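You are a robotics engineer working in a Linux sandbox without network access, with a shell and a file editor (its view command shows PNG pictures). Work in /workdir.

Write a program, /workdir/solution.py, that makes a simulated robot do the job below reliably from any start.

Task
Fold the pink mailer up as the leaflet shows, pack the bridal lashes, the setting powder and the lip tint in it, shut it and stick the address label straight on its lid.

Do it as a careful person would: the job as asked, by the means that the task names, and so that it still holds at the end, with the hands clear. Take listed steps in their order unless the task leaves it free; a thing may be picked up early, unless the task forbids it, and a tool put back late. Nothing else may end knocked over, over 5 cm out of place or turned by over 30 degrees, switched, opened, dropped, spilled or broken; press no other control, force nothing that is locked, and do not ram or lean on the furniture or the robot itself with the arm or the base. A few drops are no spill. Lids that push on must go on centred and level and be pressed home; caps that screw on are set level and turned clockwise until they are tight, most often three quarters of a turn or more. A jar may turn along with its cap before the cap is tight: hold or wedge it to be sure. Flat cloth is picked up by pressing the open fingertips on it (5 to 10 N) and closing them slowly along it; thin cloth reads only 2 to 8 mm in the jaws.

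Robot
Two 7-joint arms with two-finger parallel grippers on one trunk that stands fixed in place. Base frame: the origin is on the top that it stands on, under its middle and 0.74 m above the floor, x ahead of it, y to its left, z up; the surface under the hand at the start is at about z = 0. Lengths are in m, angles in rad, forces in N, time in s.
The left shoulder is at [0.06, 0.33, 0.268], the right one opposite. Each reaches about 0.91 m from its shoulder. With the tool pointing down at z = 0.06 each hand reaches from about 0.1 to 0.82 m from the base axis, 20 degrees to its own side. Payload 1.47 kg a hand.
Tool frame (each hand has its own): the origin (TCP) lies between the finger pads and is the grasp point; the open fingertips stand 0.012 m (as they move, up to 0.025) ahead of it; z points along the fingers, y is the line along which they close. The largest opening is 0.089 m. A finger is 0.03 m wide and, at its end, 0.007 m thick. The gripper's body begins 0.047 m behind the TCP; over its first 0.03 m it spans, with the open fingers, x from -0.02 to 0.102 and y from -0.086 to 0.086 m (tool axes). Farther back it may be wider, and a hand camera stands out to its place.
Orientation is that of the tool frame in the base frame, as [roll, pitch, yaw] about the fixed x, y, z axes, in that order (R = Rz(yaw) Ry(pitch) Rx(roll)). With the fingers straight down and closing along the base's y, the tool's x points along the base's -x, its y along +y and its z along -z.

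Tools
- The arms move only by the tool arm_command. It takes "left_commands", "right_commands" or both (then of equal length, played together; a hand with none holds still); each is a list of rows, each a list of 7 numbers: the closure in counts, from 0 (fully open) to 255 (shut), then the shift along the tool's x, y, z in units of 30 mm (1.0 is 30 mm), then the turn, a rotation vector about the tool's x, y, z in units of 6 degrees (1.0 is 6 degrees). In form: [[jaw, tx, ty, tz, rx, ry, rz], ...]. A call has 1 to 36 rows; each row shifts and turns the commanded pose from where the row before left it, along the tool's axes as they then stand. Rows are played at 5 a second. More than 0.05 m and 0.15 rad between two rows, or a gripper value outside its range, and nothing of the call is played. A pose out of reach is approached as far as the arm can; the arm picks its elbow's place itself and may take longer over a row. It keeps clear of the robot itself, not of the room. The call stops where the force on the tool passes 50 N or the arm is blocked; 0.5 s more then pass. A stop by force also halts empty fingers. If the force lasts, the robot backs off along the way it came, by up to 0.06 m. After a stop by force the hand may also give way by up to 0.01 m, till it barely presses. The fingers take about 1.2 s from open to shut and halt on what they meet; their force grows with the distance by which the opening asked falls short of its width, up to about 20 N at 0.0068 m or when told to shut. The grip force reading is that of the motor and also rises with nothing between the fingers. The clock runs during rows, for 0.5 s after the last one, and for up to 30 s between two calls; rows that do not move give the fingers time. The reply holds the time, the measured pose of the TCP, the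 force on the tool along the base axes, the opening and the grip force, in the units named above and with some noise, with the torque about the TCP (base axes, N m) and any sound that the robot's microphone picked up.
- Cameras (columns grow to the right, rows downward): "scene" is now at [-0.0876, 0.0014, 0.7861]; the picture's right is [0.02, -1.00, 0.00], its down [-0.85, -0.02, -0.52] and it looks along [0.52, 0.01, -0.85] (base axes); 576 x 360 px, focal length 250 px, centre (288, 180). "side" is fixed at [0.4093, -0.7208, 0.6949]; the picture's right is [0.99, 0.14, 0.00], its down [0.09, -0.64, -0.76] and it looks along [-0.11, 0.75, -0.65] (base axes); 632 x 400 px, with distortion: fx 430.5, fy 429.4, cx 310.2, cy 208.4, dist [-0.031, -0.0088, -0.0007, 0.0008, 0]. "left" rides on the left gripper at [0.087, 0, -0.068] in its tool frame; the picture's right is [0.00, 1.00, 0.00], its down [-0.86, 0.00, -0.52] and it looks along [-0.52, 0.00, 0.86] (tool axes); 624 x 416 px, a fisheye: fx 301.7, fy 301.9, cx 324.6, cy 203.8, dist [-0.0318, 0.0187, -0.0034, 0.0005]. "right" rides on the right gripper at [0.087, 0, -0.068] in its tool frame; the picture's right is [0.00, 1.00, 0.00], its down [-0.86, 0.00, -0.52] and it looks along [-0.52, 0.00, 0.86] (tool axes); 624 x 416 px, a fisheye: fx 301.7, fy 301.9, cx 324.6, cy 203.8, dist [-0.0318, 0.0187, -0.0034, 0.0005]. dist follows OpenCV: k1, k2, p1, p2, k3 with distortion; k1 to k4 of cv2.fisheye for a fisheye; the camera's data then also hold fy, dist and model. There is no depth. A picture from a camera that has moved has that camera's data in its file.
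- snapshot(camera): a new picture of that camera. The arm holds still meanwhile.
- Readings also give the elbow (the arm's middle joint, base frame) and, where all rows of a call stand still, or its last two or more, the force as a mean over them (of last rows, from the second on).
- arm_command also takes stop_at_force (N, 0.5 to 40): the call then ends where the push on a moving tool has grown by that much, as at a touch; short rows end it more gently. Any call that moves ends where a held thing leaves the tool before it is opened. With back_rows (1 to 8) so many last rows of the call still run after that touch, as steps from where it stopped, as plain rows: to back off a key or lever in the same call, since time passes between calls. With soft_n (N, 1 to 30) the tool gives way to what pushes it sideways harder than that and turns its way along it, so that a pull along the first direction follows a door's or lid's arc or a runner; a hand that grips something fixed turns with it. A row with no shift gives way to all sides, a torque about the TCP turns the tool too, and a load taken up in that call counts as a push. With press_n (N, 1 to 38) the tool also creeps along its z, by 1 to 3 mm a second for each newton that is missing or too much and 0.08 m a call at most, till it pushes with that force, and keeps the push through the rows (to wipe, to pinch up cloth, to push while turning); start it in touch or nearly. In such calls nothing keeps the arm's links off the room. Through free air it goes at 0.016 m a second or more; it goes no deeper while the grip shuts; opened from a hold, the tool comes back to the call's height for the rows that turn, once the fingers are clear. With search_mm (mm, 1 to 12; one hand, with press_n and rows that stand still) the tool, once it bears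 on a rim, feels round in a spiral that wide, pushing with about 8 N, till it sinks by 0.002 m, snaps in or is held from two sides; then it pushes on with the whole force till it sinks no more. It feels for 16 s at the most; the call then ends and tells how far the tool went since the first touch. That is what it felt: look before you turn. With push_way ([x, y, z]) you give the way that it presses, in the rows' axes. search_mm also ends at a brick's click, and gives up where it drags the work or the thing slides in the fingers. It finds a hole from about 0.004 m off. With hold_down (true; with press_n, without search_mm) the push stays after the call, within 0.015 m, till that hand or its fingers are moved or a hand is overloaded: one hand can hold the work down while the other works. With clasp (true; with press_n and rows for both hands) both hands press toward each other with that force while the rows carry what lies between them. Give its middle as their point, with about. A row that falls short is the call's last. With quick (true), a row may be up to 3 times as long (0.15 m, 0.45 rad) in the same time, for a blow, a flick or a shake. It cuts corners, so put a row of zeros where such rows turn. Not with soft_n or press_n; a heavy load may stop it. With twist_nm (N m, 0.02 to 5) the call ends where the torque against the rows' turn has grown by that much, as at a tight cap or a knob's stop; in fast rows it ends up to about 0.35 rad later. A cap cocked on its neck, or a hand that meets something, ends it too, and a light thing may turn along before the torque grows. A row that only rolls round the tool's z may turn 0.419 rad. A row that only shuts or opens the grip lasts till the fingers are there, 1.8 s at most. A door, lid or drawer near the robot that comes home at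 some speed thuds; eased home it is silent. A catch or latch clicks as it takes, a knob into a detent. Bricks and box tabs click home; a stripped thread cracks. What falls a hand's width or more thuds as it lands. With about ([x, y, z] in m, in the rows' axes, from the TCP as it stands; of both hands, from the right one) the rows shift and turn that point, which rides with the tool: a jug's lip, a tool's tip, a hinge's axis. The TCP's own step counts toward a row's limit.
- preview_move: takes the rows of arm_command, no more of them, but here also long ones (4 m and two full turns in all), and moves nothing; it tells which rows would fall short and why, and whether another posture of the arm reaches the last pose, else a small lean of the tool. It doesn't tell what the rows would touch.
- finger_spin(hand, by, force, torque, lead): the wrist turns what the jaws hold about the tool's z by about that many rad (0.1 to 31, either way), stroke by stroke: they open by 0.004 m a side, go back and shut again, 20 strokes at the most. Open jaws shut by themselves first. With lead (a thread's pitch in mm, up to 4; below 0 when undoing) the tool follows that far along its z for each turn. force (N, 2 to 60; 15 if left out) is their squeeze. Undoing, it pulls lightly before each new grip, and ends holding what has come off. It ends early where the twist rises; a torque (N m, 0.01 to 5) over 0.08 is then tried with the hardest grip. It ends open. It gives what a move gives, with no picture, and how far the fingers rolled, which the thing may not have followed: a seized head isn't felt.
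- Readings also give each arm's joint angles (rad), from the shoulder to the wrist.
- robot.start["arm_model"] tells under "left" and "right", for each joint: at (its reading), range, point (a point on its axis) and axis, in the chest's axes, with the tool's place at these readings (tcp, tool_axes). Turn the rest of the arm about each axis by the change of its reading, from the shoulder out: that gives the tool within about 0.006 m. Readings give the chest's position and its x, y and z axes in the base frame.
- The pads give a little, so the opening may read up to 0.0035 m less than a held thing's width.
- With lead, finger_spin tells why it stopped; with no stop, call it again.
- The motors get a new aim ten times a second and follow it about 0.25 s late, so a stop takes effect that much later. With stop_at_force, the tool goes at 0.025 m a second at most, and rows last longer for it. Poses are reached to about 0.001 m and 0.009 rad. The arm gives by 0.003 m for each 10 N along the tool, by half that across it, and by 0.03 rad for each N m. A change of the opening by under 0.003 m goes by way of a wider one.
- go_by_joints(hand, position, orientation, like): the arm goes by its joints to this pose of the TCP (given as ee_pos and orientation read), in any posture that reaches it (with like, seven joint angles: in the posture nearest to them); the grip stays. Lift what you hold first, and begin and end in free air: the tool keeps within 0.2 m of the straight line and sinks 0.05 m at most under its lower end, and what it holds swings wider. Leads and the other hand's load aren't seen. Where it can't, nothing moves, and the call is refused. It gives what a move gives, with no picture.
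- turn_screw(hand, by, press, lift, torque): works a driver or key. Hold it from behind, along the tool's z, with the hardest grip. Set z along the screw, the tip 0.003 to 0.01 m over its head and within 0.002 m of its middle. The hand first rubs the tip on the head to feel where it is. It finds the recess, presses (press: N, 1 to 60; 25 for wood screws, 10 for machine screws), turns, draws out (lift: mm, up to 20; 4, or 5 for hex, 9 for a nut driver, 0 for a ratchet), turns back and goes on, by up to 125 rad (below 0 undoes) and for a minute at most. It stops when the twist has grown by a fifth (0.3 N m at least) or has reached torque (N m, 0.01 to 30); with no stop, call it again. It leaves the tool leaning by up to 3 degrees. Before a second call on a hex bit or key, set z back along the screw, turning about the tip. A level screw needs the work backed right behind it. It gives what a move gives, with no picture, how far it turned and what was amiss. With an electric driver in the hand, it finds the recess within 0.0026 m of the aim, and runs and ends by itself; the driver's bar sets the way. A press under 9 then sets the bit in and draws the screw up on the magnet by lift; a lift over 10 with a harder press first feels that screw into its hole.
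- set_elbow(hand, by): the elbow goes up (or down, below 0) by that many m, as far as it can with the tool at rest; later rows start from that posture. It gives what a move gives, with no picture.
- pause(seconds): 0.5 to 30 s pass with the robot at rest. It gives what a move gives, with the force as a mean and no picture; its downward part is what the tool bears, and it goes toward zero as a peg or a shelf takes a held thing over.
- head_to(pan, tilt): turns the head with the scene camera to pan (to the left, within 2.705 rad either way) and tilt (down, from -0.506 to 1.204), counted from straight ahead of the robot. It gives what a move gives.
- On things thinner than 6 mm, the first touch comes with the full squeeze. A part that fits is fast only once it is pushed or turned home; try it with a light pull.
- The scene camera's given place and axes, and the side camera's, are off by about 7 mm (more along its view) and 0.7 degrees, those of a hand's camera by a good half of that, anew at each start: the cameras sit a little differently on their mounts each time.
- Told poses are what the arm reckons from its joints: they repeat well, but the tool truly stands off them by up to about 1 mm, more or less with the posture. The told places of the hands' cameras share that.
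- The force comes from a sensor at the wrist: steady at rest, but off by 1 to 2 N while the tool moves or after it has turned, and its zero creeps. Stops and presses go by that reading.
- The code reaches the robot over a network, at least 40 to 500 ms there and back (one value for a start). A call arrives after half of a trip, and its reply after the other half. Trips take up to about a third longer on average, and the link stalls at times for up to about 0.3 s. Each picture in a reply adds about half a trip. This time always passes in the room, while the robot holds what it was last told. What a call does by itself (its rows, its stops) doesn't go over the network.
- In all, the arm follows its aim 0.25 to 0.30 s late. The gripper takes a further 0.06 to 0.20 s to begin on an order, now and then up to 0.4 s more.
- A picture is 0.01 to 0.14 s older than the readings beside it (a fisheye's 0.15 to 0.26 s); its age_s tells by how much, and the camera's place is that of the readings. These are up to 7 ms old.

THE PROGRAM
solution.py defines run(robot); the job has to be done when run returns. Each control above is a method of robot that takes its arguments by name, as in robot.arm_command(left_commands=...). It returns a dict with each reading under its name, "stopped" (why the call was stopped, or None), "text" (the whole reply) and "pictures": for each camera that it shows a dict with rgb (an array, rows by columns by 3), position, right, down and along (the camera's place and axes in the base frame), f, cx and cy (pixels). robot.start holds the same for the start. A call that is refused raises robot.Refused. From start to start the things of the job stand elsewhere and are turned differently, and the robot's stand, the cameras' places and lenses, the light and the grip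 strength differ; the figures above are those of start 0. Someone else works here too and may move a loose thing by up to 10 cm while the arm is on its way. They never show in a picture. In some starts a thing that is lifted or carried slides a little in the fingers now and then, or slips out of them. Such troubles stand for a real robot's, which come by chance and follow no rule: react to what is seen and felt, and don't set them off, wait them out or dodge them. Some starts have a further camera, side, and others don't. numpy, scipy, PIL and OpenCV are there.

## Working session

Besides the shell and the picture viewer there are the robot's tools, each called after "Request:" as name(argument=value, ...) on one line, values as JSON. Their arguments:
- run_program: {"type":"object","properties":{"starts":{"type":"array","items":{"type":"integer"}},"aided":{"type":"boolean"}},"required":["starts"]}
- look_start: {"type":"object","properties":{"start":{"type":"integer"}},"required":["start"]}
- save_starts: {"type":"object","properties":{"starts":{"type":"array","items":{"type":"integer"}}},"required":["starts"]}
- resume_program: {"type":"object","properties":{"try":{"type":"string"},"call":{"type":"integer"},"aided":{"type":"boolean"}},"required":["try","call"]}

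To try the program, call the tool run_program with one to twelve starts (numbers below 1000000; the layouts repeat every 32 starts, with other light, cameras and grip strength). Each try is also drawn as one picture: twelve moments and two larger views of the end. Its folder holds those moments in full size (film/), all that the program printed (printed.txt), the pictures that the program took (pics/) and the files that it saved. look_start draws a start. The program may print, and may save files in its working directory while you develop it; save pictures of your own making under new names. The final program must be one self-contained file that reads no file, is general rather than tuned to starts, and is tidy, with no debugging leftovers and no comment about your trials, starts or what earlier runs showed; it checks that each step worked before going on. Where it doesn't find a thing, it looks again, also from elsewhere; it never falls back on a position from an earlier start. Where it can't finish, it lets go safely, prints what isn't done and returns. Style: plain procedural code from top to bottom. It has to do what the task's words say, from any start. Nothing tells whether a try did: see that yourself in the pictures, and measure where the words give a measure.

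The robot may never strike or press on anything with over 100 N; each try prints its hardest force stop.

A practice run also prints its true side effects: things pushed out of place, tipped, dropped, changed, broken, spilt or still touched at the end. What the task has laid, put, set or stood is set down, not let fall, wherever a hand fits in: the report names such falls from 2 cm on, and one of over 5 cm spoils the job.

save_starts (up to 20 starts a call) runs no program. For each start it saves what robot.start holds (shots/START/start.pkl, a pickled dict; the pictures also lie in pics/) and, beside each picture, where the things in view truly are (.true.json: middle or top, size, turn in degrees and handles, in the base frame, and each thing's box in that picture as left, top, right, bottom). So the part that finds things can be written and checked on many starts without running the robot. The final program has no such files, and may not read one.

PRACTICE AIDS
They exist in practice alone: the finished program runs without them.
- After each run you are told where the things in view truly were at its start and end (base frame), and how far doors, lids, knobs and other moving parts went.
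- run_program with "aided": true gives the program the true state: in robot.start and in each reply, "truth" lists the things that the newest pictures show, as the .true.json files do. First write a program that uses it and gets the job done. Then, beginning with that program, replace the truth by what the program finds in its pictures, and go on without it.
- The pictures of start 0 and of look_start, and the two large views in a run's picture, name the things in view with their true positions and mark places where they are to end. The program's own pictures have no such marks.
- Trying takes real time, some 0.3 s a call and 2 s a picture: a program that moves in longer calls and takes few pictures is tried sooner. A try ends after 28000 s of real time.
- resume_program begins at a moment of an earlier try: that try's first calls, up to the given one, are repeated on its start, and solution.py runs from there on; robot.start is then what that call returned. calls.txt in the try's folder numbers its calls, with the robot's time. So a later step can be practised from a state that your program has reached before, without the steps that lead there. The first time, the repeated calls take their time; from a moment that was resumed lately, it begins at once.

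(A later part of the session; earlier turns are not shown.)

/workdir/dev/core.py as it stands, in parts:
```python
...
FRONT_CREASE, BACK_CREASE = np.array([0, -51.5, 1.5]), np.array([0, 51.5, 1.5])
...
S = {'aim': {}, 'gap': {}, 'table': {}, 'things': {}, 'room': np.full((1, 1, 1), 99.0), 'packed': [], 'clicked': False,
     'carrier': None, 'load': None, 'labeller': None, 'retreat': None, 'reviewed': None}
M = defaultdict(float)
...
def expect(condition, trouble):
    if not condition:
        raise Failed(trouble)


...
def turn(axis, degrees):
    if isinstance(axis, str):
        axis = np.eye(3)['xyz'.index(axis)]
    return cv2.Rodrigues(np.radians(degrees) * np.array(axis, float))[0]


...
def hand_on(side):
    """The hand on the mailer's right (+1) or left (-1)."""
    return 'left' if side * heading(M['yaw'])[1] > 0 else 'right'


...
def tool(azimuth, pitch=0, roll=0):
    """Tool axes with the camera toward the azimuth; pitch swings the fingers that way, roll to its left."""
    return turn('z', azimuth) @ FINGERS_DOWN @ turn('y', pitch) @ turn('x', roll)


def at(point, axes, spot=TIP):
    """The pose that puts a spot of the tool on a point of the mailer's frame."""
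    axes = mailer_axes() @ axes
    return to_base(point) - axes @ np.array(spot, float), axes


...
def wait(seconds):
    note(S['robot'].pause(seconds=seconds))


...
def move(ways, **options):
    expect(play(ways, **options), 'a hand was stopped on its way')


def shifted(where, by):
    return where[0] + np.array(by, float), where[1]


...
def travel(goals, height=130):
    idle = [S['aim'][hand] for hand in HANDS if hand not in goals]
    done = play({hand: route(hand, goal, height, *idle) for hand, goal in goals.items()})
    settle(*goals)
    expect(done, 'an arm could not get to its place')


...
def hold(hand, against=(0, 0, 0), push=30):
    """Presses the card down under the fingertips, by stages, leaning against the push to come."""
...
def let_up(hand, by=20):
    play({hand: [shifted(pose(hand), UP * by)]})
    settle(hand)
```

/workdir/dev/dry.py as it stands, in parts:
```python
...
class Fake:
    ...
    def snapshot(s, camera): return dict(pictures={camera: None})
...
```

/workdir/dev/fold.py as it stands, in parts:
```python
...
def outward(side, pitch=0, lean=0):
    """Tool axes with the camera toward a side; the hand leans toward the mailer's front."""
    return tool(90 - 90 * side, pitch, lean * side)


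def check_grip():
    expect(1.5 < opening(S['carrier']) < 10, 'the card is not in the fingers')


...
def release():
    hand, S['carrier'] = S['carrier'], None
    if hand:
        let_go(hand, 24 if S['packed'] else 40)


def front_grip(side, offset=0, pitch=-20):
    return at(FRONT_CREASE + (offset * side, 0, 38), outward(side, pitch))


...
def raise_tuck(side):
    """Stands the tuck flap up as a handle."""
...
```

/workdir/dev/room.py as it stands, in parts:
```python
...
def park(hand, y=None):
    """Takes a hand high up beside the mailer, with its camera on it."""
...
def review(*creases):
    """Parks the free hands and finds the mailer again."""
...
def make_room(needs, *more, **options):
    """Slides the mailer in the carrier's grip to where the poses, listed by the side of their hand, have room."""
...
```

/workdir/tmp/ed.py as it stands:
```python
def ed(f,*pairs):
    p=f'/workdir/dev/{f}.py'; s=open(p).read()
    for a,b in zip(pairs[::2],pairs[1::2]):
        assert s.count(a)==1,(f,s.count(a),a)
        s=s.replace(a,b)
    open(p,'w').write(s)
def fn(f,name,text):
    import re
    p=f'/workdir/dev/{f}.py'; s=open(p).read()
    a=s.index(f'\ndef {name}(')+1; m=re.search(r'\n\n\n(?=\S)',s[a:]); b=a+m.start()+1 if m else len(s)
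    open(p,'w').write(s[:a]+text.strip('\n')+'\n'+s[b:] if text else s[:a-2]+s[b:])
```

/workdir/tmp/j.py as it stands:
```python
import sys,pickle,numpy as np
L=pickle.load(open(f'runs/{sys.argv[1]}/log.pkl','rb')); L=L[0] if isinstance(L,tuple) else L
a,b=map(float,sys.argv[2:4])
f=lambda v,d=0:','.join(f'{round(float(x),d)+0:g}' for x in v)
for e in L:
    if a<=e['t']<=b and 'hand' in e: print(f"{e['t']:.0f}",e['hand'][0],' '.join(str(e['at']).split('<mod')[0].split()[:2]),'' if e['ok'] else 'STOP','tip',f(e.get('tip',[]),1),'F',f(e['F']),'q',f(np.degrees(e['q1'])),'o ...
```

```bash
cd /workdir && python3 tmp/j.py 091_start2 150 200 | grep -v hold: | cut -c1-150; python3 tmp/j.py 091_start6 92 156 | grep -v hold: | cut -c1-150; cut -c1-200 runs/091_start2/log.txt | sed -n 6,30p
```

```text
157 r let_go:733 release:740  tip -58.7,-76.6,81.6 F 0,0,0 q -5,15,32,122,9,56,125 o40.0
163 r travel:271 push_back:913  tip -99.6,227.7,43.6 F 0,0,0 q 52,-31,42,175,26,23,-10 o0.0
169 r push_back:915  tip 61.4,15.5,33.7 F -6,-1,19 q 38,18,22,130,-59,39,-59 o0.0
170 l let_up:304 push_back:917  tip 71,-12.5,16.6 F 5,-1,-2 q 28,23,9,119,4,54,21 o0.0
172 l push_back:918  tip 179.6,-36.5,70.3 F 0,0,0 q 19,16,4,119,2,62,9 o0.0
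173 r push_back:919  tip 62.4,13.8,24.9 F -2,-2,26 q 39,20,21,129,-62,39,-57 o0.0
175 l push_back:921  tip 239.2,-35.6,110.3 F 1,0,-1 q 15,10,1,118,1,68,3 o0.0
179 l travel:271 park:558  tip 243.3,57.1,235.2 F 1,0,0 q 7,-31,8,140,4,71,103 o88.3
187 r push_back:924  tip -19.6,189.2,61.8 F 0,0,0 q 50,-8,28,153,-20,34,17 o0.0
193 r travel:271 park:558  tip -242.8,-54.2,236.3 F -1,0,0 q 1,-32,9,140,5,72,98 o89.0
199 l travel:271 grip_front:755  tip 15,-51.7,88.1 F 0,0,0 q 20,11,17,128,26,36,93 o66.6
95 l travel:271 lift_lid:832  tip -31.4,237.8,72.9 F 3,-1,0 q -53,-22,67,149,46,60,78 o50.4
97 l lift_lid:834  tip -20.6,227.6,31.1 F 2,0,3 q -60,-12,80,151,45,48,80 o2.7
101 r travel:271 park:558  tip 323.6,128.2,234.5 F -2,1,3 q 32,-45,3,149,2,76,91 o88.8
103 l slide:701 make_room:715  tip -47.5,281,31 F 2,0,2 q -74,-6,86,151,45,39,97 o2.7
114 r travel:271 lift_lid:838  tip 55.5,-58.3,5.9 F 0,0,0 q 109,2,-39,154,3,24,-143 o0.0
126 l lift_lid:840  tip -19.4,29.4,197.6 F 6,-4,2 q -19,-73,39,158,57,96,119 o3.2
135 l lift_lid:842  tip -20.5,177.4,150.7 F 2,1,2 q -43,-42,50,150,53,76,98 o3.2
136 r let_up:304 lift_lid:843  tip 53.5,-56.6,22.1 F 0,0,0 q 108,-2,-39,155,-2,26,-139 o0.0
147 r travel:271 park:558  tip 266.4,-77.7,235.6 F -2,1,2 q 26,-48,5,150,3,77,104 o88.8
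149 l slide:701 make_room:715  tip 94.5,195,149.8 F 3,0,0 q -70,-11,91,126,34,65,99 o2.7
152 l let_go:733 release:740  tip -32.2,189.2,191.8 F 3,0,0 q -62,-12,79,121,33,72,100 o39.9
155 l travel:271 park:558  tip -247.3,48.9,235.2 F 4,-1,0 q -35,-65,26,152,24,90,60 o88.8
# raise the front wall t25.7
  loc t32 (220,-12,83)  d=0.6,-0.4,-0.3 b0.3 0s
  loc t85 (218,-11,83)  d=0.5,-0.5,0.4 b0.4 0s
# crease the back wall t84.8
  room lever_back:865 218,-11,83 -5 -> 368,-11,88 14,30
  loc t103 (368,-13,88) fw=90/90 d=0.7,-0.7,0.4 b0.4 0s
  loc t128 (368,-13,88) fw=89/90 bw=29/28 d=1,-0.6,0.4 tilt=1 b0.3 0s
# raise the back wall t128.3
  room push_back:907 368,-13,88 -32 -> 368,-13,78 13,4
  loc t136 (369,-12,77) fw=89/90 bw=28/28 d=1.2,0.4,-0.2 tilt=1 b0.3 0s
  loc t194 (372,-17,77) tf=-1/-4 rbe=-30/-24 d=0.4,-0.4,0.4 b0.2 0s
# lock one side t194.5
  room fold_ears:949 372,-17,77 -75 -> 402,73,87 14,20
  loc t209 (401,72,86) fw=90/90 bw=84/87 l=-28/-24 lbe=-30/-24 rbe=-30/-24 d=1.5,-0.5,0.5 b1.0 0s
  room right_back_wall:963 401,72,86 14 -> 401,72,86 14,0
  room roll_side:990 401,72,86 14 -> 401,72,86 14,0
   ! t259 stopped in row 5 (right hand): the held thing left the tool roll_side:1003 make_side:1021
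   ! t269 heard: click press_tab:1011 make_side:1022
  loc t275 (402,72,86) fw=89/90 bw=83/86 l=-27/-34 d=-1.3,-0.4,0.6 tilt=1 b0.7 0s
# lock the other side t274.6
  loc t282 (402,71,87)  d=-0.2,-0.4,0.4 b0.3 0s
  room fold_ears:949 402,71,87 -38 -> 382,21,72 12,12
  loc t295 (381,22,72) fw=90/90 bw=83/86 l=-27/-34 d=-0.1,-0.3,0.3 b0.5 0s
  room roll_side:990 381,22,72 14 -> 381,22,77 14,2
   ! t334 stopped in row 15 (left hand): the held thing left the tool roll_side:1000 make_side:1021
```

```bash
cd /workdir && cp -r dev dev_091 && cat > tmp/e.py <<'E'
exec(open('tmp/ed.py').read())
fn('fold','lift_lid','''
def lift_lid(side):
    """Creases the back wall by lifting the lid by its tuck flap, then drives it far over with the lid as a rod, so that it stays upright."""
    lifter, holder = hand_on(side), hand_on(-side)

    def on_front():
        return at((-55 * side, -45, 6), tool(-90))

    def on_tuck(back, lid=0, stretch=0):
        attitude = turn('x', -16)
        root = BACK_CREASE + turn('x', back) @ ((15 * side, 68.9, 0) + turn('x', lid) @ (0, 99.7 + stretch, 0))
        return at(root + attitude @ (0, 0, 13), attitude @ outward(side, -12))

    review('back', 'tuck')
    if M['back'] > 79:
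        return
    if M['tuck'] < 50:
        raise_tuck(side)
    travel({lifter: (*shifted(on_tuck(0), -62 * on_tuck(0)[1][:, 2]), 44)})
    S['carrier'] = lifter
    move({lifter: [on_tuck(0), (*on_tuck(0), 0)]})
    check_grip()
    M.update(tuck=74, back=0)
    make_room({side: [on_tuck(50), on_tuck(120, -58), on_tuck(158, -56)], -side: [on_front()]}, bends=[{'back': 80, 'tuck': -6}])
    travel({holder: (*on_front(), 0)})
    hold(holder, (0, -2, 0))
    move({lifter: [on_tuck(angle) for angle in range(10, 81, 10)]})
    wait(2)
    move({lifter: [on_tuck(*p) for p in ((65, 0), (50, 0, 1), (35, 0, 2), (20, 0, 2), (20, -20), (27, -35), (36, -48))]
          + [on_tuck(back, -58) for back in range(45, 121, 15)]})
    let_up(holder)
    M.update({'back': 120, 'lid': -58, 'tuck': 0})
    park(holder)
    move({lifter: [on_tuck(back, -58) for back in (130, 140, 148, 154, 158, 162)]})
    wait(6)
    move({lifter: [on_tuck(*p) for p in ((140, -52), (120, -42), (100, -32), (87, -25))]})
    M.update({'back': 86, 'lid': -25, 'tuck': 12, ('back ear', 1): -24, ('back ear', -1): -24})
    check_grip()
    at_front = [at((45 * side, y, z), tool(-90, pitch)) for y, z, pitch in ((-142, 0, 0), (-105, 48, -10), (-70, 48, -22))]
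    make_room({side: [*at_front, front_grip(side)], -side: [at((-55 * side, 22, 6), tool(-90)), front_grip(-side)]})
    release()
    review('back', 'lid', 'tuck')
    expect(M['back'] > 79, 'the back wall does not stand')
''')
E
python3 tmp/e.py; python3 dev/mk.py from=091_start6:crease stop="raise the front" slow=lift_lid; awk '$2>88 && $2<96' runs/091_start6/calls.txt
```

```text
resume 091_start6 call 16 ('crease the back wall', 23.4) ['15 22.3 s arm_command', '16 23.4 s pause', '17 23.5 s snapshot', '18 23.6 s snapshot']
42 89.0 s arm_command
43 90.8 s go_by_joints
44 91.9 s pause
45 91.9 s snapshot
46 92.0 s snapshot
47 92.2 s snapshot
48 94.8 s arm_command
```

Request:
resume_program(try="091_start6", call=43, aided=true)

```text
start 6: the program ran to its end; ended at 316 s after 188 calls; force stops 0; side effects: none; picture: runs/092_start6/film.png
truly, at the start (base frame, m): pink mailer middle [0.113, 0.135, 0.002], turned -86.0 degrees; bridal lashes middle [0.197, 0.425, 0.013], turned -85.0 degrees; pink mailer inside top [0.117, 0.135, 0.003], turned -86.0 degrees; setting powder middle [0.352, 0.439, 0.013], turned -85.0 degrees; lip tint middle [0.274, 0.432, 0.014], turned -85.0 degrees; address label middle [0.073, -0.189, 0.076], turned -85.0 degrees; leaflet middle [0.557, 0.137, 0.133], turned -89.0 degrees; pink mailer tuck flap middle [0.364, 0.151, 0.002], turned to -0.0 degrees (shut 90.0, open 0.0); folded pyjama top middle [0.325, 0.722, 0.031], turned -90.0 degrees; pink mailer right lid wing middle [0.29, 0.039, 0.002], turned to 0.0 degrees (shut 90.0, open 0.0); folded pyjama top middle [0.322, 0.716, 0.01], turned -91.0 degrees; pink mailer lid middle [0.283, 0.146, 0.002], turned to -0.0 degrees (shut 90.0, open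 0.0); pink mailer right back ear middle [0.205, 0.028, 0.002], turned to 0.0 degrees (shut 90.0, open 0.0); shorts middle [0.608, -0.231, 0.028], its own corners (two of the hem, then the upper outer ends) [[0.533, -0.239, 0.001], [0.623, -0.138, 0.002], [0.573, -0.181, 0.023], [0.707, -0.192, 0.001]], the middle of its top edge [0.669, -0.177, 0.017], 20% lying open; pink mailer back wall middle [0.199, 0.14, 0.002], turned to -0.0 degrees (shut 90.0, open 0.0); pink mailer left lid wing middle [0.275, 0.253, 0.002], turned to 0.0 degrees (shut 90.0, open 0.0)
truly, at the end (base frame, m): pink mailer middle [0.233, 0.052, 0.002], turned -84.0 degrees; bridal lashes middle [0.197, 0.425, 0.013], turned -85.0 degrees; pink mailer inside top [0.237, 0.053, 0.003], turned -84.0 degrees; setting powder middle [0.352, 0.439, 0.013], turned -85.0 degrees; lip tint middle [0.274, 0.432, 0.014], turned -85.0 degrees; address label middle [0.073, -0.189, 0.076], turned -85.0 degrees; pink mailer left lid wing middle [0.346, 0.173, 0.079], turned to 0.2 degrees (shut 90.0, open 0.0); pink mailer right lid wing middle [0.37, -0.041, 0.079], turned to 0.7 degrees (shut 90.0, open 0.0); pink mailer right inner wall middle [0.255, -0.149, 0.002], turned to 0.0 degrees (shut 90.0, open 0.0); label feeder middle [0.133, -0.183, 0.038], turned -85.0 degrees; pink mailer right wall top middle [0.251, -0.112, 0.002], turned to 0.1 degrees (shut 90.0, open 0.0); pink mailer tuck flap middle [0.38, 0.069, 0.157], turned to -3.8 degrees (shut 90.0, open 0.0); pink mailer left inner wall middle [0.211, 0.254, 0.002], turned to 0.0 degrees (shut 90.0, open 0.0); pink mailer right back ear middle [0.326, -0.051, 0.016], turned to 1.2 degrees (shut 90.0, open 0.0); pink mailer right outer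 wall middle [0.247, -0.075, 0.002], turned to 0.0 degrees (shut 90.0, open 0.0); pink mailer left wall top middle [0.215, 0.217, 0.002], turned to 0.0 degrees (shut 90.0, open 0.0)
truly, parts that move: pink mailer tuck flap turns from 90 (shut) to 0 (open) degrees: -0 at the start, -53.5 to 114.8 on the way, -3.8 at the end; pink mailer right lid wing turns from 90 (shut) to 0 (open) degrees: 0 at the start, 0 to 0.7 on the way, 0.7 at the end; pink mailer lid turns from 90 (shut) to 0 (open) degrees: -0 at the start, -0 to 93.8 on the way, 49.9 at the end; pink mailer right back ear turns from 90 (shut) to 0 (open) degrees: 0 at the start, 0 to 1.4 on the way, 1.2 at the end; pink mailer back wall turns from 90 (shut) to 0 (open) degrees: -0 at the start, -0.1 to 74.7 on the way, 25.7 at the end; pink mailer left lid wing turns from 90 (shut) to 0 (open) degrees: 0 at the start, 0 to 0.2 on the way, 0.2 at the end; pink mailer left back ear turns from 90 (shut) to 0 (open) degrees: 0 at the start, 0 to 0.3 on the way, 0.3 at the end; pink mailer left inner wall turns from 90 (shut) to 0 (open) degrees: -0 at the start, -0 to -0 on the way, 0 at the end
Trying to crease the back wall: an arm could not get to its place.
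Trying to crease the back wall: the fingers did not meet the table beside the flap.
Trying to crease the back wall: the back wall does not stand.
Not done: crease the back wall, raise the front wall, raise the back wall, lock one side, lock the other side, pack the setting powder, pack the bridal lashes, pack the lip tint, fold one wing, fold the other wing, bend the tuck flap, shut the lid, make room for the label, take the label, lay the label on, press the label down.
```

```bash
cd /workdir; sed 's/lift_lid://' runs/092_start6/log.txt | cut -c1-170 | head -70
```

```text
# find the things t90.8
# crease the back wall t90.8
  loc t92 (113,131,-85)  d=0.4,-1.6,-0.2 b1.8 1s
   ! t102 right hand out of reach, approached as far as the arm can: row 4 (row 4: the arm would meet the robot's body; short by 0.006 m and 0.0 rad) travel:271 raise_tuc
  FAIL an arm could not get to its place travel:273 raise_tuck:809
  at fail t102 L(-238,181,236)F(1,3,0)o88.4 R(79,6,44)F(0,0,0)o0.0  d=0.4,-1.6,-0.2
  loc t114 (112,131,-85)  d=0.5,-1.3,-0.1 b1.6 0s
  FAIL the fingers did not meet the table beside the flap raise_flap:779 raise_tuck:810
  at fail t134 L(-27,172,6)F(0,1,0)o43.7 R(60,138,6)F(1,0,1)o0.0 tf=65/-59 d=0.4,-3.3,-0.1
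  loc t156 (109,134,-84)  d=0.3,-1.3,0.4 b1.1 0s
  loc t218 (110,133,-84)  d=0.3,-0.7,0.3 b0.2 0s
  835 t222 L(-16,224,13)F(1,3,0)o44.1 tf=67/68 d=0.3,-0.7,0.3
  835 t224 L(-16,224,13)F(1,3,0)o2.7 tf=74/68 d=0.4,0.2,0.3
  room 838 110,133,-84 -33 -> 210,93,-59 11,23
  loc t231 (212,95,-59) tf=74/74 d=1.6,-1,0.2 b0.9 0s
  841 t252 L(-15,220,43)F(5,-1,-1)o2.7 bw=7/0 l=4/0 tf=63/74 d=1.6,-1,0.2 tilt=1
  841 t253 L(-16,213,70)F(1,0,-2)o2.7 bw=13/0 l=7/0 tf=52/74 d=0.8,-0.5,0.2 tilt=1
  841 t254 L(-15,202,97)F(3,0,-3)o2.7 bw=22/0 l=8/0 tf=42/74 d=0.8,-0.5,0.2 tilt=2
  841 t255 L(-15,185,122)F(3,2,-2)o2.7 bw=32/0 l=9/0 tf=32/74 d=0.8,-0.5,0.2 tilt=2
  841 t256 L(-15,165,142)F(1,4,0)o2.7 bw=43/0 l=9/0 tf=22/74 d=0.8,-0.5,0.2 tilt=1
  841 t257 L(-15,140,159)F(1,4,0)o2.7 bw=54/0 l=9/0 tf=12/74 d=0.8,-0.5,0.2 tilt=1
  841 t258 L(-15,114,171)F(1,4,0)o2.7 bw=64/0 l=8/0 tf=2/74 d=0.8,-0.5,0.2
  841 t259 L(-15,85,179)F(2,4,1)o2.7 bw=75/0 l=8/0 tf=-8/74 d=0.8,-0.5,0.2
  843 t263 L(-15,126,166)F(4,1,-1)o2.7 bw=62/0 l=5/0 tf=8/74 d=0.8,-0.5,0.2
  843 t264 L(-15,164,142)F(3,0,-1)o2.7 bw=47/0 tf=23/74 d=0.8,-0.5,0.2
  843 t265 L(-15,194,110)F(2,-3,-2)o3.2 bw=33/0 tf=38/74 d=0.8,-0.5,0.2 tilt=1
  843 t266 L(-15,214,71)F(3,-4,-1)o3.2 bw=20/0 tf=53/74 d=0.8,-0.5,0.2
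  843 t267 L(-16,221,38)F(-1,2,1)o3.2 bw=8/0 tf=66/74 d=0.8,-0.5,0.2
  843 t268 L(-16,222,33)F(-1,9,2)o2.7 bw=6/0 tf=69/74 d=0.8,-0.5,0.2
  843 t269 L(-16,221,37)F(-2,15,3)o3.2 bw=8/0 tf=68/74 d=0.8,-0.5,0.2
  843 t270 L(-17,217,45)F(-3,21,4)o3.2 bw=10/0 tf=66/74 d=1.5,-3.2,0.2
  843 t272 L(-17,203,84)F(-6,20,9)o3.2 bw=21/0 l=6/0 tf=50/74 d=1,-4.1,0.2
  843 t273 L(-16,175,113)F(-3,8,6)o2.7 bw=15/0 l=40/0 tf=20/74 d=1,-4.1,0.2
  843 t274 L(-15,144,138)F(0,5,4)o2.7 bw=25/0 l=48/0 tf=2/74 d=1.5,-3.2,0.2
  843 t275 L(-15,109,155)F(0,4,4)o2.7 bw=37/0 l=52/0 tf=-14/74 d=1.5,-3.2,0.2
  843 t276 L(-14,70,163)F(2,3,4)o2.7 bw=49/0 l=56/0 tf=-31/74 d=1.5,-3.2,0.2
  848 t287 L(-15,42,160)F(1,2,1)o3.2 bw=42/120 l=36/-58 tf=-4/0 d=0.5,-83,0.2 tilt=1
  848 t288 L(-15,17,157)F(0,4,4)o3.2 bw=39/120 l=56/-58 tf=-20/0 d=1.4,-83.5,0.2
  848 t289 L(-15,-2,151)F(2,3,4)o3.2 bw=36/120 l=71/-58 tf=-33/0 d=1.4,-83.5,0.2
  848 t290 L(-15,-16,144)F(1,3,4)o3.2 bw=35/120 l=81/-58 tf=-42/0 d=1.4,-83.5,0.2
  848 t292 L(-14,-25,137)F(1,2,3)o3.2 bw=34/120 l=88/-58 tf=-48/0 d=1.4,-83.5,0.2
  848 t293 L(-14,-34,132)F(3,3,3)o3.2 bw=34/120 l=94/-58 tf=-53/0 d=1.4,-83.5,0.2
  850 t300 L(-15,6,156)F(1,2,0)o3.2 bw=36/120 l=66/-58 tf=-28/0 d=-0.3,-82.5,0.2 tilt=1
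  850 t302 L(-16,41,170)F(2,1,0)o2.7 bw=30/120 l=50/-58 tf=-11/0 d=-0.9,-77.5,0.2 tilt=6
  850 t302 L(-15,81,173)F(2,1,0)o2.7 bw=29/120 l=48/-58 tf=-9/0 d=-0.5,-41.7,0.2 tilt=7
  850 t304 L(-15,106,171)F(2,2,0)o2.7 bw=29/120 l=48/-58 tf=-8/0 d=-0.5,-18.3,0.2 tilt=6
  room 854 212,95,-59 -33 -> 262,55,-84 14,13
  loc t309 (257,53,-89) bw=28/86 l=47/-25 tf=-7/12 lbe=0/-24 rbe=1/-24 d=-1.8,-17.3,4.7 tilt=6 b3.2 0s
  loc t314 (234,52,-84) tf=-4/-12 rbe=1/-24 d=0.2,-0.8,-0.3 b0.3 1s
  FAIL the back wall does not stand 857 <module>:74
  at fail t314 L(-245,64,235)F(2,3,0)o88.8 R(209,13,236)F(-1,-2,2)o88.8 tf=-4/-12 rbe=1/-24 d=0.2,-0.8,-0.3
# clear the hands t314.3
```

```bash
cd /workdir && cp dev_091/fold.py dev/fold.py; cut -c1-190 runs/091_start9/log.txt | sed -n 6,26p;  cut -c1-190 runs/091_start19/log.txt | sed -n 2,22p; python3 tmp/j.py 091_start9 160 300 | grep -v "hold:\|park" | cut -c1-130
```

```text
# crease the back wall t23.4
  loc t27 (109,-166,-79)  d=-0.1,-1.2,-0.1 b0.8 0s
  loc t92 (105,-160,-81) tf=64/65 d=0.2,-1,0.0 b0.4 0s
  room lift_lid:837 105,-160,-81 -20 -> 125,-150,-76 13,5
  loc t102 (126,-153,-76) tf=76/76 d=-1.9,-0.9,-0.2 b0.4 0s
  room lift_lid:847 126,-153,-76 -118 -> 266,-73,-101 14,35
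  loc t146 (267,-73,-101) bw=44/45 tf=30/31 d=0.9,-2.1,-0.4 b0.8 0s
  loc t152 (264,-73,-101)  d=0.5,-1.3,-0.3 b0.6 1s
# raise the front wall t152.3
  loc t221 (265,-73,-100)  d=0.6,-1,-0.3 b0.2 0s
  FAIL the front wall does not stand raise_front:803 <module>:74
  at fail t221 L(-246,-38,234)F(0,0,1)o88.8 R(246,48,235)F(0,-1,0)o88.8  d=0.6,-1,-0.3
  loc t290 (266,-73,-99)  d=0,-0.9,-0.5 b0.2 0s
  FAIL the front wall does not stand raise_front:803 <module>:74
  at fail t290 L(-248,-32,234)F(1,0,1)o88.8 R(247,41,234)F(0,-1,0)o88.8  d=0,-0.9,-0.5
  loc t359 (267,-73,-97)  d=0.7,-0.7,-0.5 b0.2 0s
# raise the back wall t359.0
  room push_back:907 267,-73,-97 -17 -> 247,-53,-107 11,5
  loc t371 (248,-56,-107) fw=89/90 bw=46/46 d=-0.7,-2,0.4 tilt=1 b0.9 0s
   ! t373 right hand out of reach, approached as far as the arm can: row 3 (row 3: the arm would meet the robot's body; short by 0.006 m and 0.087 rad) push_back:909 <module>:74
  FAIL a hand was stopped on its way push_back:909 <module>:74
  find addres ('39,-122,273', '0.3,-1.2,0,0')
  find bridal ('22,535,92', '8.9,-2.3,0.3,0')
  find lip ti ('97,540,92', '6.1,-0.6,0.4,0')
  find settin ('172,544,2', '3,0.4,0.2,0')
# crease the back wall t28.2
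  loc t33 (111,164,-65)  d=-0.3,-0.3,-0.3 b0.6 0s
  loc t105 (112,159,-63) tf=66/68 d=-0.1,-0.6,0.3 b0.2 0s
  room lift_lid:837 112,159,-63 -60 -> 152,199,-98 5,17
  FAIL the card is not in the fingers check_grip:728 make_room:716
  at fail t117 L(-26,239,34)F(-9,10,3)o10.5 R(265,158,236)F(0,0,0)o88.4 tf=77/76 d=54.2,24.5,15.3 tilt=1
  loc t124 (168,141,-82)  d=-1,-0.7,-0.6 b0.3 1s
  room lift_lid:837 168,141,-82 -5 -> 148,191,-97 7,24
  loc t137 (148,192,-97) tf=75/76 d=0.3,-0.2,0.4 b0.8 0s
  room lift_lid:847 148,192,-97 -139 -> 258,72,-77 12,33
  loc t189 (258,74,-77) bw=44/45 tf=29/31 d=-1.5,0.3,-0.9 b0.7 0s
  loc t196 (258,74,-77) tf=6/5 d=-1,-0.1,-0.6 b0.2 1s
# raise the front wall t195.9
  loc t273 (260,75,-79)  d=-0.4,-0.6,-0.2 b0.2 0s
# raise the back wall t272.8
  room push_back:907 260,75,-79 -33 -> 220,65,-79 -2,21
  loc t289 (221,67,-79) fw=89/90 bw=46/48 d=-0.5,-0.4,-0.3 tilt=1 b0.3 0s
162 l travel:271 raise_front:799  tip -55.3,22.2,4.7 F 0,0,0 q 78,14,-21,138,11,29,-143 o0.0
171 r travel:271 raise_flap:776  tip 45.9,-142.7,4.7 F 0,0,0 q 67,-17,13,174,9,23,-102 o43.7
173 r raise_flap:777 raise_front:800 STOP tip 45,-142.6,-1 F 0,0,1 q 67,-15,13,174,9,21,-102 o43.7
185 r raise_flap:781 raise_front:800  tip 46.7,-138.5,-1.1 F 0,0,0 q 67,-15,12,174,9,21,-102 o43.9
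189 r raise_flap:787 raise_front:800  tip 45.5,-124.3,30.8 F 0,0,0 q 65,-24,10,173,8,31,-103 o43.7
191 r raise_flap:790 raise_front:800  tip 45.1,-25.9,27.3 F 0,0,0 q 30,-21,39,172,-31,23,-72 o43.7
201 r raise_flap:792 raise_front:800  tip 44.7,-116.7,37.6 F 0,0,0 q 63,-26,14,173,3,32,-96 o43.7
201 l let_up:304 raise_flap:793  tip -55.2,20.4,22.2 F 0,0,0 q 78,10,-21,140,8,30,-141 o0.0
231 l travel:271 raise_front:799  tip -55.8,22.4,5.8 F 0,0,0 q 77,14,-20,138,10,29,-140 o0.0
240 r travel:271 raise_flap:776  tip 44.9,-142.3,4.6 F 0,0,0 q 67,-17,13,174,9,23,-102 o43.9
242 r raise_flap:777 raise_front:800 STOP tip 44.2,-141.8,-1.1 F 1,0,1 q 67,-15,13,174,9,21,-102 o43.9
254 r raise_flap:781 raise_front:800  tip 45.8,-139.1,-1 F 0,0,0 q 67,-15,12,174,9,21,-104 o43.9
258 r raise_flap:787 raise_front:800  tip 45.4,-124.6,30.8 F 0,0,0 q 65,-25,10,173,9,31,-104 o43.9
260 r raise_flap:790 raise_front:800  tip 44.7,-26.3,27.2 F 0,0,0 q 30,-21,39,173,-30,22,-74 o43.9
269 r raise_flap:792 raise_front:800  tip 44.9,-116.8,37.2 F 0,0,0 q 63,-27,14,173,3,32,-98 o43.9
270 l let_up:304 raise_flap:793  tip -55.6,21.7,22.3 F 0,0,0 q 77,10,-20,140,7,30,-139 o0.0
```

```bash
cd /workdir && for r in 9 6 19 2 13 24; do echo == $r; python3 tmp/j.py 091_start$r 0 400 | grep  "raise_flap:7\(77\|81\|87\|90\)" | cut -c1-130 | sed 's/raise_flap://'; done | awk '{printf "%s", $0 (NR%1?" | ":"\n")}' | head -60;  python3 tmp/j.py 091_start9 172 186 | cut -c1-100
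```

```text
== 9
47 r 777 raise_tuck:810 STOP tip 28.1,303.4,-1.2 F 0,0,1 q 36,11,-6,143,3,26,-161 o43.9
57 r 781 raise_tuck:810  tip 29,299.9,-1.2 F 0,0,0 q 36,11,-6,144,3,26,-161 o43.9
61 r 787 raise_tuck:810  tip 28.1,290.2,29.3 F 8,0,0 q 35,4,-6,146,1,30,-162 o43.9
62 r 790 raise_tuck:810  tip 28.5,216.4,38.2 F 3,0,3 q 35,-1,-4,148,6,45,-165 o44.4
173 r 777 raise_front:800 STOP tip 45,-142.6,-1 F 0,0,1 q 67,-15,13,174,9,21,-102 o43.7
185 r 781 raise_front:800  tip 46.7,-138.5,-1.1 F 0,0,0 q 67,-15,12,174,9,21,-102 o43.9
189 r 787 raise_front:800  tip 45.5,-124.3,30.8 F 0,0,0 q 65,-24,10,173,8,31,-103 o43.7
191 r 790 raise_front:800  tip 45.1,-25.9,27.3 F 0,0,0 q 30,-21,39,172,-31,23,-72 o43.7
242 r 777 raise_front:800 STOP tip 44.2,-141.8,-1.1 F 1,0,1 q 67,-15,13,174,9,21,-102 o43.9
254 r 781 raise_front:800  tip 45.8,-139.1,-1 F 0,0,0 q 67,-15,12,174,9,21,-104 o43.9
258 r 787 raise_front:800  tip 45.4,-124.6,30.8 F 0,0,0 q 65,-25,10,173,9,31,-104 o43.9
260 r 790 raise_front:800  tip 44.7,-26.3,27.2 F 0,0,0 q 30,-21,39,173,-30,22,-74 o43.9
311 r 777 raise_front:800 STOP tip 45.1,-144.1,-1 F 0,0,1 q 68,-16,11,175,9,20,-105 o43.7
323 r 781 raise_front:800  tip 45.8,-138,-0.6 F 0,0,0 q 67,-16,10,175,8,21,-105 o43.7
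327 r 787 raise_front:800  tip 46.3,-126.7,29.2 F -5,0,-2 q 65,-25,9,174,8,31,-105 o43.7
329 r 790 raise_front:800  tip 43.7,-27.3,30.2 F -2,-2,6 q 30,-23,39,174,-30,21,-75 o43.9
== 6
48 l 777 raise_tuck:810 STOP tip -28.3,303.7,-1.2 F 0,0,1 q 17,9,5,147,-1,25,-150 o44.1
58 l 781 raise_tuck:810  tip -28.1,300.5,-1.2 F 0,0,0 q 17,8,5,148,-2,24,-149 o44.1
62 l 787 raise_tuck:810  tip -27.3,290.5,29 F 8,2,0 q 17,1,6,149,-1,29,-151 o44.1
64 l 790 raise_tuck:810  tip -28.7,215.7,37.3 F 4,0,1 q 18,-4,7,151,10,44,-159 o44.3
177 l 777 raise_front:800 STOP tip -45,-141.5,-1.1 F 0,0,0 q 62,-15,26,173,18,21,-108 o44.1
188 l 781 raise_front:800  tip -46.4,-138.4,-1.1 F 0,0,0 q 62,-15,25,174,19,21,-109 o44.1
192 l 787 raise_front:800  tip -47.2,-127.4,29 F -5,0,-2 q 61,-25,22,173,18,32,-109 o44.1
194 l 790 raise_front:800  tip -43.4,-27.2,29.9 F -4,2,6 q 31,-24,47,173,-22,21,-78 o44.3
== 19
55 l 777 raise_tuck:810 STOP tip -28.4,303.4,-1.2 F 0,0,1 q 16,-2,-14,161,-1,21,-149 o43.5
68 l 781 raise_tuck:810  tip -28.8,299.6,-1.1 F 0,0,0 q 16,-3,-14,162,-2,21,-148 o43.5
72 l 787 raise_tuck:810  tip -27.3,291.8,28.7 F 7,4,0 q 15,-11,-13,163,-6,27,-147 o43.5
74 l 790 raise_tuck:810  tip -28.9,217.3,38.5 F 3,0,3 q 19,-18,-14,164,3,44,-151 o44.5
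220 l 777 raise_front:800 STOP tip -46.3,-142.1,-1.2 F 0,0,0 q 65,-15,18,174,14,21,-101 o43.9
234 l 781 raise_front:800  tip -44.9,-139.3,-1.3 F 0,0,0 q 63,-14,18,173,12,21,-101 o43.9
238 l 787 raise_front:800  tip -44.9,-126.8,29.9 F -3,-1,-2 q 63,-24,16,173,12,31,-101 o43.9
241 l 790 raise_front:800  tip -44,-26.7,29.5 F -3,0,5 q 30,-23,44,173,-24,24,-73 o44.5
== 2
43 r 777 raise_front:800 STOP tip -46.1,-141.8,-1.2 F 0,0,1 q -78,-19,123,144,33,30,27 o44.2
53 r 781 raise_front:800  tip -46.1,-138.2,-1.1 F 0,0,0 q -77,-19,122,144,33,30,27 o44.2
58 r 787 raise_front:800  tip -45.1,-124.3,30.3 F 4,0,-2 q -60,-10,105,147,18,32,37 o44.2
60 r 790 raise_front:800  tip -43.6,-27.8,29.8 F 4,1,5 q -71,-13,115,142,38,56,21 o44.5
== 13
36 r 777 raise_front:800 STOP tip -45.1,-141.6,-1.2 F 0,0,1 q 26,14,13,139,-6,27,62 o43.7
45 r 781 raise_front:800  tip -45.9,-138.8,-1.1 F 0,0,0 q 26,14,13,139,-6,27,62 o43.7
49 r 787 raise_front:800  tip -45.3,-123.6,30.8 F 4,0,-2 q 27,8,15,141,-4,32,60 o43.7
52 r 790 raise_front:800  tip -43.5,-28.2,29.8 F 3,-1,5 q 23,11,20,137,24,49,40 o43.7
== 24
40 r 777 raise_front:800 STOP tip -46.4,-140.7,-0.9 F 0,-1,1 q 27,14,22,140,-11,28,58 o43.7
52 r 781 raise_front:800  tip -46,-138.5,-0.7 F 0,0,0 q 27,14,22,140,-11,28,58 o43.7
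56 r 787 raise_front:800  tip -45.6,-124.2,30.6 F 4,0,-2 q 27,7,25,142,-6,32,53 o43.7
58 r 790 raise_front:800  tip -44,-27.5,30.3 F 4,1,5 q 23,10,29,138,19,51,35 o44.0
173 r raise_flap:777 raise_front:800 STOP tip 45,-142.6,-1 F 0,0,1 q 67,-15,13,174,9,21,-102 o43.7
174 l hold:297 raise_flap:780  tip -55,20.7,2.6 F 0,0,0 q 78,14,-21,139,11,28,-143 o0.0
176 l hold:297 raise_flap:780  tip -54.8,20.8,2.4 F 0,1,4 q 78,14,-21,139,11,28,-143 o0.0
177 l hold:297 raise_flap:780  tip -54.7,20.9,2.3 F 0,3,11 q 78,14,-21,139,11,28,-143 o0.0
178 l hold:297 raise_flap:780  tip -54.7,20.9,2.2 F 0,3,14 q 78,14,-21,139,12,28,-143 o0.0
179 l hold:297 raise_flap:780  tip -54.7,20.9,2.1 F -1,4,20 q 78,14,-21,139,12,27,-143 o0.0
180 l hold:297 raise_flap:780  tip -54.7,20.9,2.1 F 0,4,23 q 78,14,-21,139,12,27,-143 o0.0
182 l hold:297 raise_flap:780  tip -54.7,20.9,2.1 F 0,5,28 q 78,14,-21,139,12,27,-144 o0.0
183 l hold:297 raise_flap:780  tip -54.6,21,2.1 F 1,3,29 q 78,14,-20,139,12,27,-144 o0.0
184 l hold:297 raise_flap:780  tip -54.6,21,2.2 F 3,1,27 q 78,14,-20,140,12,26,-144 o0.0
185 r raise_flap:781 raise_front:800  tip 46.7,-138.5,-1.1 F 0,0,0 q 67,-15,12,174,9,21,-102 o43.9
```

```bash
cd /workdir && awk '$2>182 && $2<192' runs/091_start9/calls.txt; cat > solution.py <<'E'
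def run(robot):
    print(robot.start['text'][:900])
    for c in ('right','left','scene'): robot.snapshot(camera=c)
E
```

```text
94 182.8 s arm_command
95 184.0 s arm_command
96 184.8 s arm_command
97 188.8 s arm_command
98 191.0 s arm_command
```

Request:
resume_program(try="091_start9", call=97, aided=true)

```text
start 9: the program ran to its end; ended at 189 s after 3 calls; force stops 0; side effects: gift is still touched; picture: runs/093_start9/film.png
truly, at the start (base frame, m): pink mailer middle [0.108, -0.166, 0.002], turned -79.0 degrees; bridal lashes middle [0.029, 0.188, 0.013], turned -90.0 degrees; pink mailer inside top [0.112, -0.165, 0.003], turned -79.0 degrees; setting powder middle [0.185, 0.188, 0.013], turned -90.0 degrees; lip tint middle [0.107, 0.188, 0.014], turned -90.0 degrees; address label middle [0.022, -0.465, 0.076], turned -110.0 degrees; leaflet middle [0.572, -0.113, 0.133], turned -100.0 degrees; pink mailer tuck flap middle [0.355, -0.118, 0.002], turned to -0.0 degrees (shut 90.0, open 0.0); pink mailer lid middle [0.276, -0.134, 0.002], turned to -0.0 degrees (shut 90.0, open 0.0); pink mailer left lid wing middle [0.255, -0.028, 0.002], turned to 0.0 degrees (shut 90.0, open 0.0); pink mailer right lid wing middle [0.296, -0.239, 0.002], turned to 0.0 degrees (shut 90.0, open 0.0); shorts middle [0.608, -0.531, 0.028], its own corners (two of the hem, then the upper outer ends) [[0.533, -0.538, 0.001], [0.624, -0.438, 0.002], [0.573, -0.481, 0.023], [0.708, -0.492, 0.001]], the middle of its top edge [0.669, -0.477, 0.017], 20% lying open; folded shorts middle [0.34, -0.748, 0.024], turned 0.0 degrees; pyjama top middle [0.629, 0.206, 0.035], its own corners (two of the hem, then the upper outer ends) [[0.653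, 0.147, 0.001], [0.606, 0.197, 0.001], [0.639, 0.312, 0.001], [0.668, 0.231, 0.001]], the middle of its top edge [0.65, 0.222, 0.077], 17% lying open; folded shorts middle [0.34, -0.755, 0.008], turned 0.0 degrees; pink mailer back wall middle [0.193, -0.15, 0.002], turned to -0.0 degrees (shut 90.0, open 0.0)
truly, at the end (base frame, m): pink mailer middle [0.265, -0.074, 0.002], turned -100.0 degrees; bridal lashes middle [0.029, 0.189, 0.013], turned -89.0 degrees; pink mailer inside top [0.269, -0.075, 0.003], turned -100.0 degrees; setting powder middle [0.185, 0.19, 0.013], turned -90.0 degrees; lip tint middle [0.107, 0.189, 0.014], turned -90.0 degrees; address label middle [0.022, -0.465, 0.076], turned -110.0 degrees; pink mailer back wall middle [0.339, -0.087, 0.027], turned to 46.4 degrees (shut 90.0, open 0.0); pink mailer left back ear middle [0.357, 0.024, 0.026], turned to 1.2 degrees (shut 90.0, open 0.0); pink mailer front wall middle [0.18, -0.059, 0.002], turned to 0.2 degrees (shut 90.0, open 0.0); pink mailer left outer wall middle [0.287, 0.052, 0.002], turned to 0.2 degrees (shut 90.0, open 0.0); pink mailer right front ear middle [0.162, -0.171, 0.002], turned to 0.0 degrees (shut 90.0, open 0.0); pink mailer left wall top middle [0.293, 0.089, 0.002], turned to -0.0 degrees (shut 90.0, open 0.0); pink mailer left front ear middle [0.201, 0.051, 0.002], turned to 0.1 degrees (shut 90.0, open 0.0); pink mailer left lid wing middle [0.414, 0.009, 0.088], turned to 0.7 degrees (shut 90.0, open 0.0); pink mailer lid middle [0.396, -0.097, 0.088], turned to 0.8 degrees (shut 90.0, open 0.0); pink mailer left inner wall middle [0.299, 0.126, 0.002], turned to -0.0 degrees (shut 90.0, open 0.0)
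truly, parts that move: pink mailer tuck flap turns from 90 (shut) to 0 (open) degrees: -0 at the start, -26.5 to 110.6 on the way, 6.1 at the end; pink mailer lid turns from 90 (shut) to 0 (open) degrees: -0 at the start, -0 to 9.6 on the way, 0.8 at the end; pink mailer left lid wing turns from 90 (shut) to 0 (open) degrees: 0 at the start, 0 to 0.7 on the way, 0.7 at the end; pink mailer right lid wing turns from 90 (shut) to 0 (open) degrees: 0 at the start, 0 to 0.1 on the way, 0.1 at the end; pink mailer back wall turns from 90 (shut) to 0 (open) degrees: -0 at the start, -0.1 to 96 on the way, 46.4 at the end; pink mailer right back ear turns from 90 (shut) to 0 (open) degrees: 0 at the start, 0 to 0.1 on the way, 0.1 at the end; pink mailer right inner wall turns from 90 (shut) to 0 (open) degrees: -0 at the start, -0 to -0 on the way, 0 at the end; pink mailer right wall top turns from 90 (shut) to 0 (open) degrees: -0 at the start, -0 to -0 on the way, 0 at the end
time_s: 188.8
left_ee_pos: [0.2955, -0.0228, 0.0269]
left_orientation: [-3.117, 0.01, 2.958]
left_force: [3.8, -0.2, 26.2]
left_ft_torque: [0.03, 0.16, 0.09]
left_opening: 0.0
left_grasp_force: 21.7
left_joint angles: [1.354, 0.244, -0.354, 2.436, 0.211, 0.459, -2.503]
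left_elbow: [0.1028, 0.2179, 0.54]
right_ee_pos: [0.1338, -0.0943, 0.0558]
right_orientation: [3.14, -0.003, 2.957]
right_force: [-0.1, -0.1, -0.1]
right_ft_torque: [0.0, -0.01, 0.0]
right_opening: 0.0437
right_grasp_force: 0.1
right_joint angles: [1.131, -0.422, 0.178, 3.021, 0.148, 0.541, -1.792]
right_elbow: [0.02, -0.3919, 0.556]
right joints allow a turn about the tool's z of: [3.491, -2.094]
chest position: [-0.0002, 0.0001, 0.2682]
chest axes: [[1.0, 0.0, 0.0003], [0.0, 1.0, 0.0], [-0.0003, 0.0, 1.0]]
head pan, tilt: [-0.316, 1.251]
```

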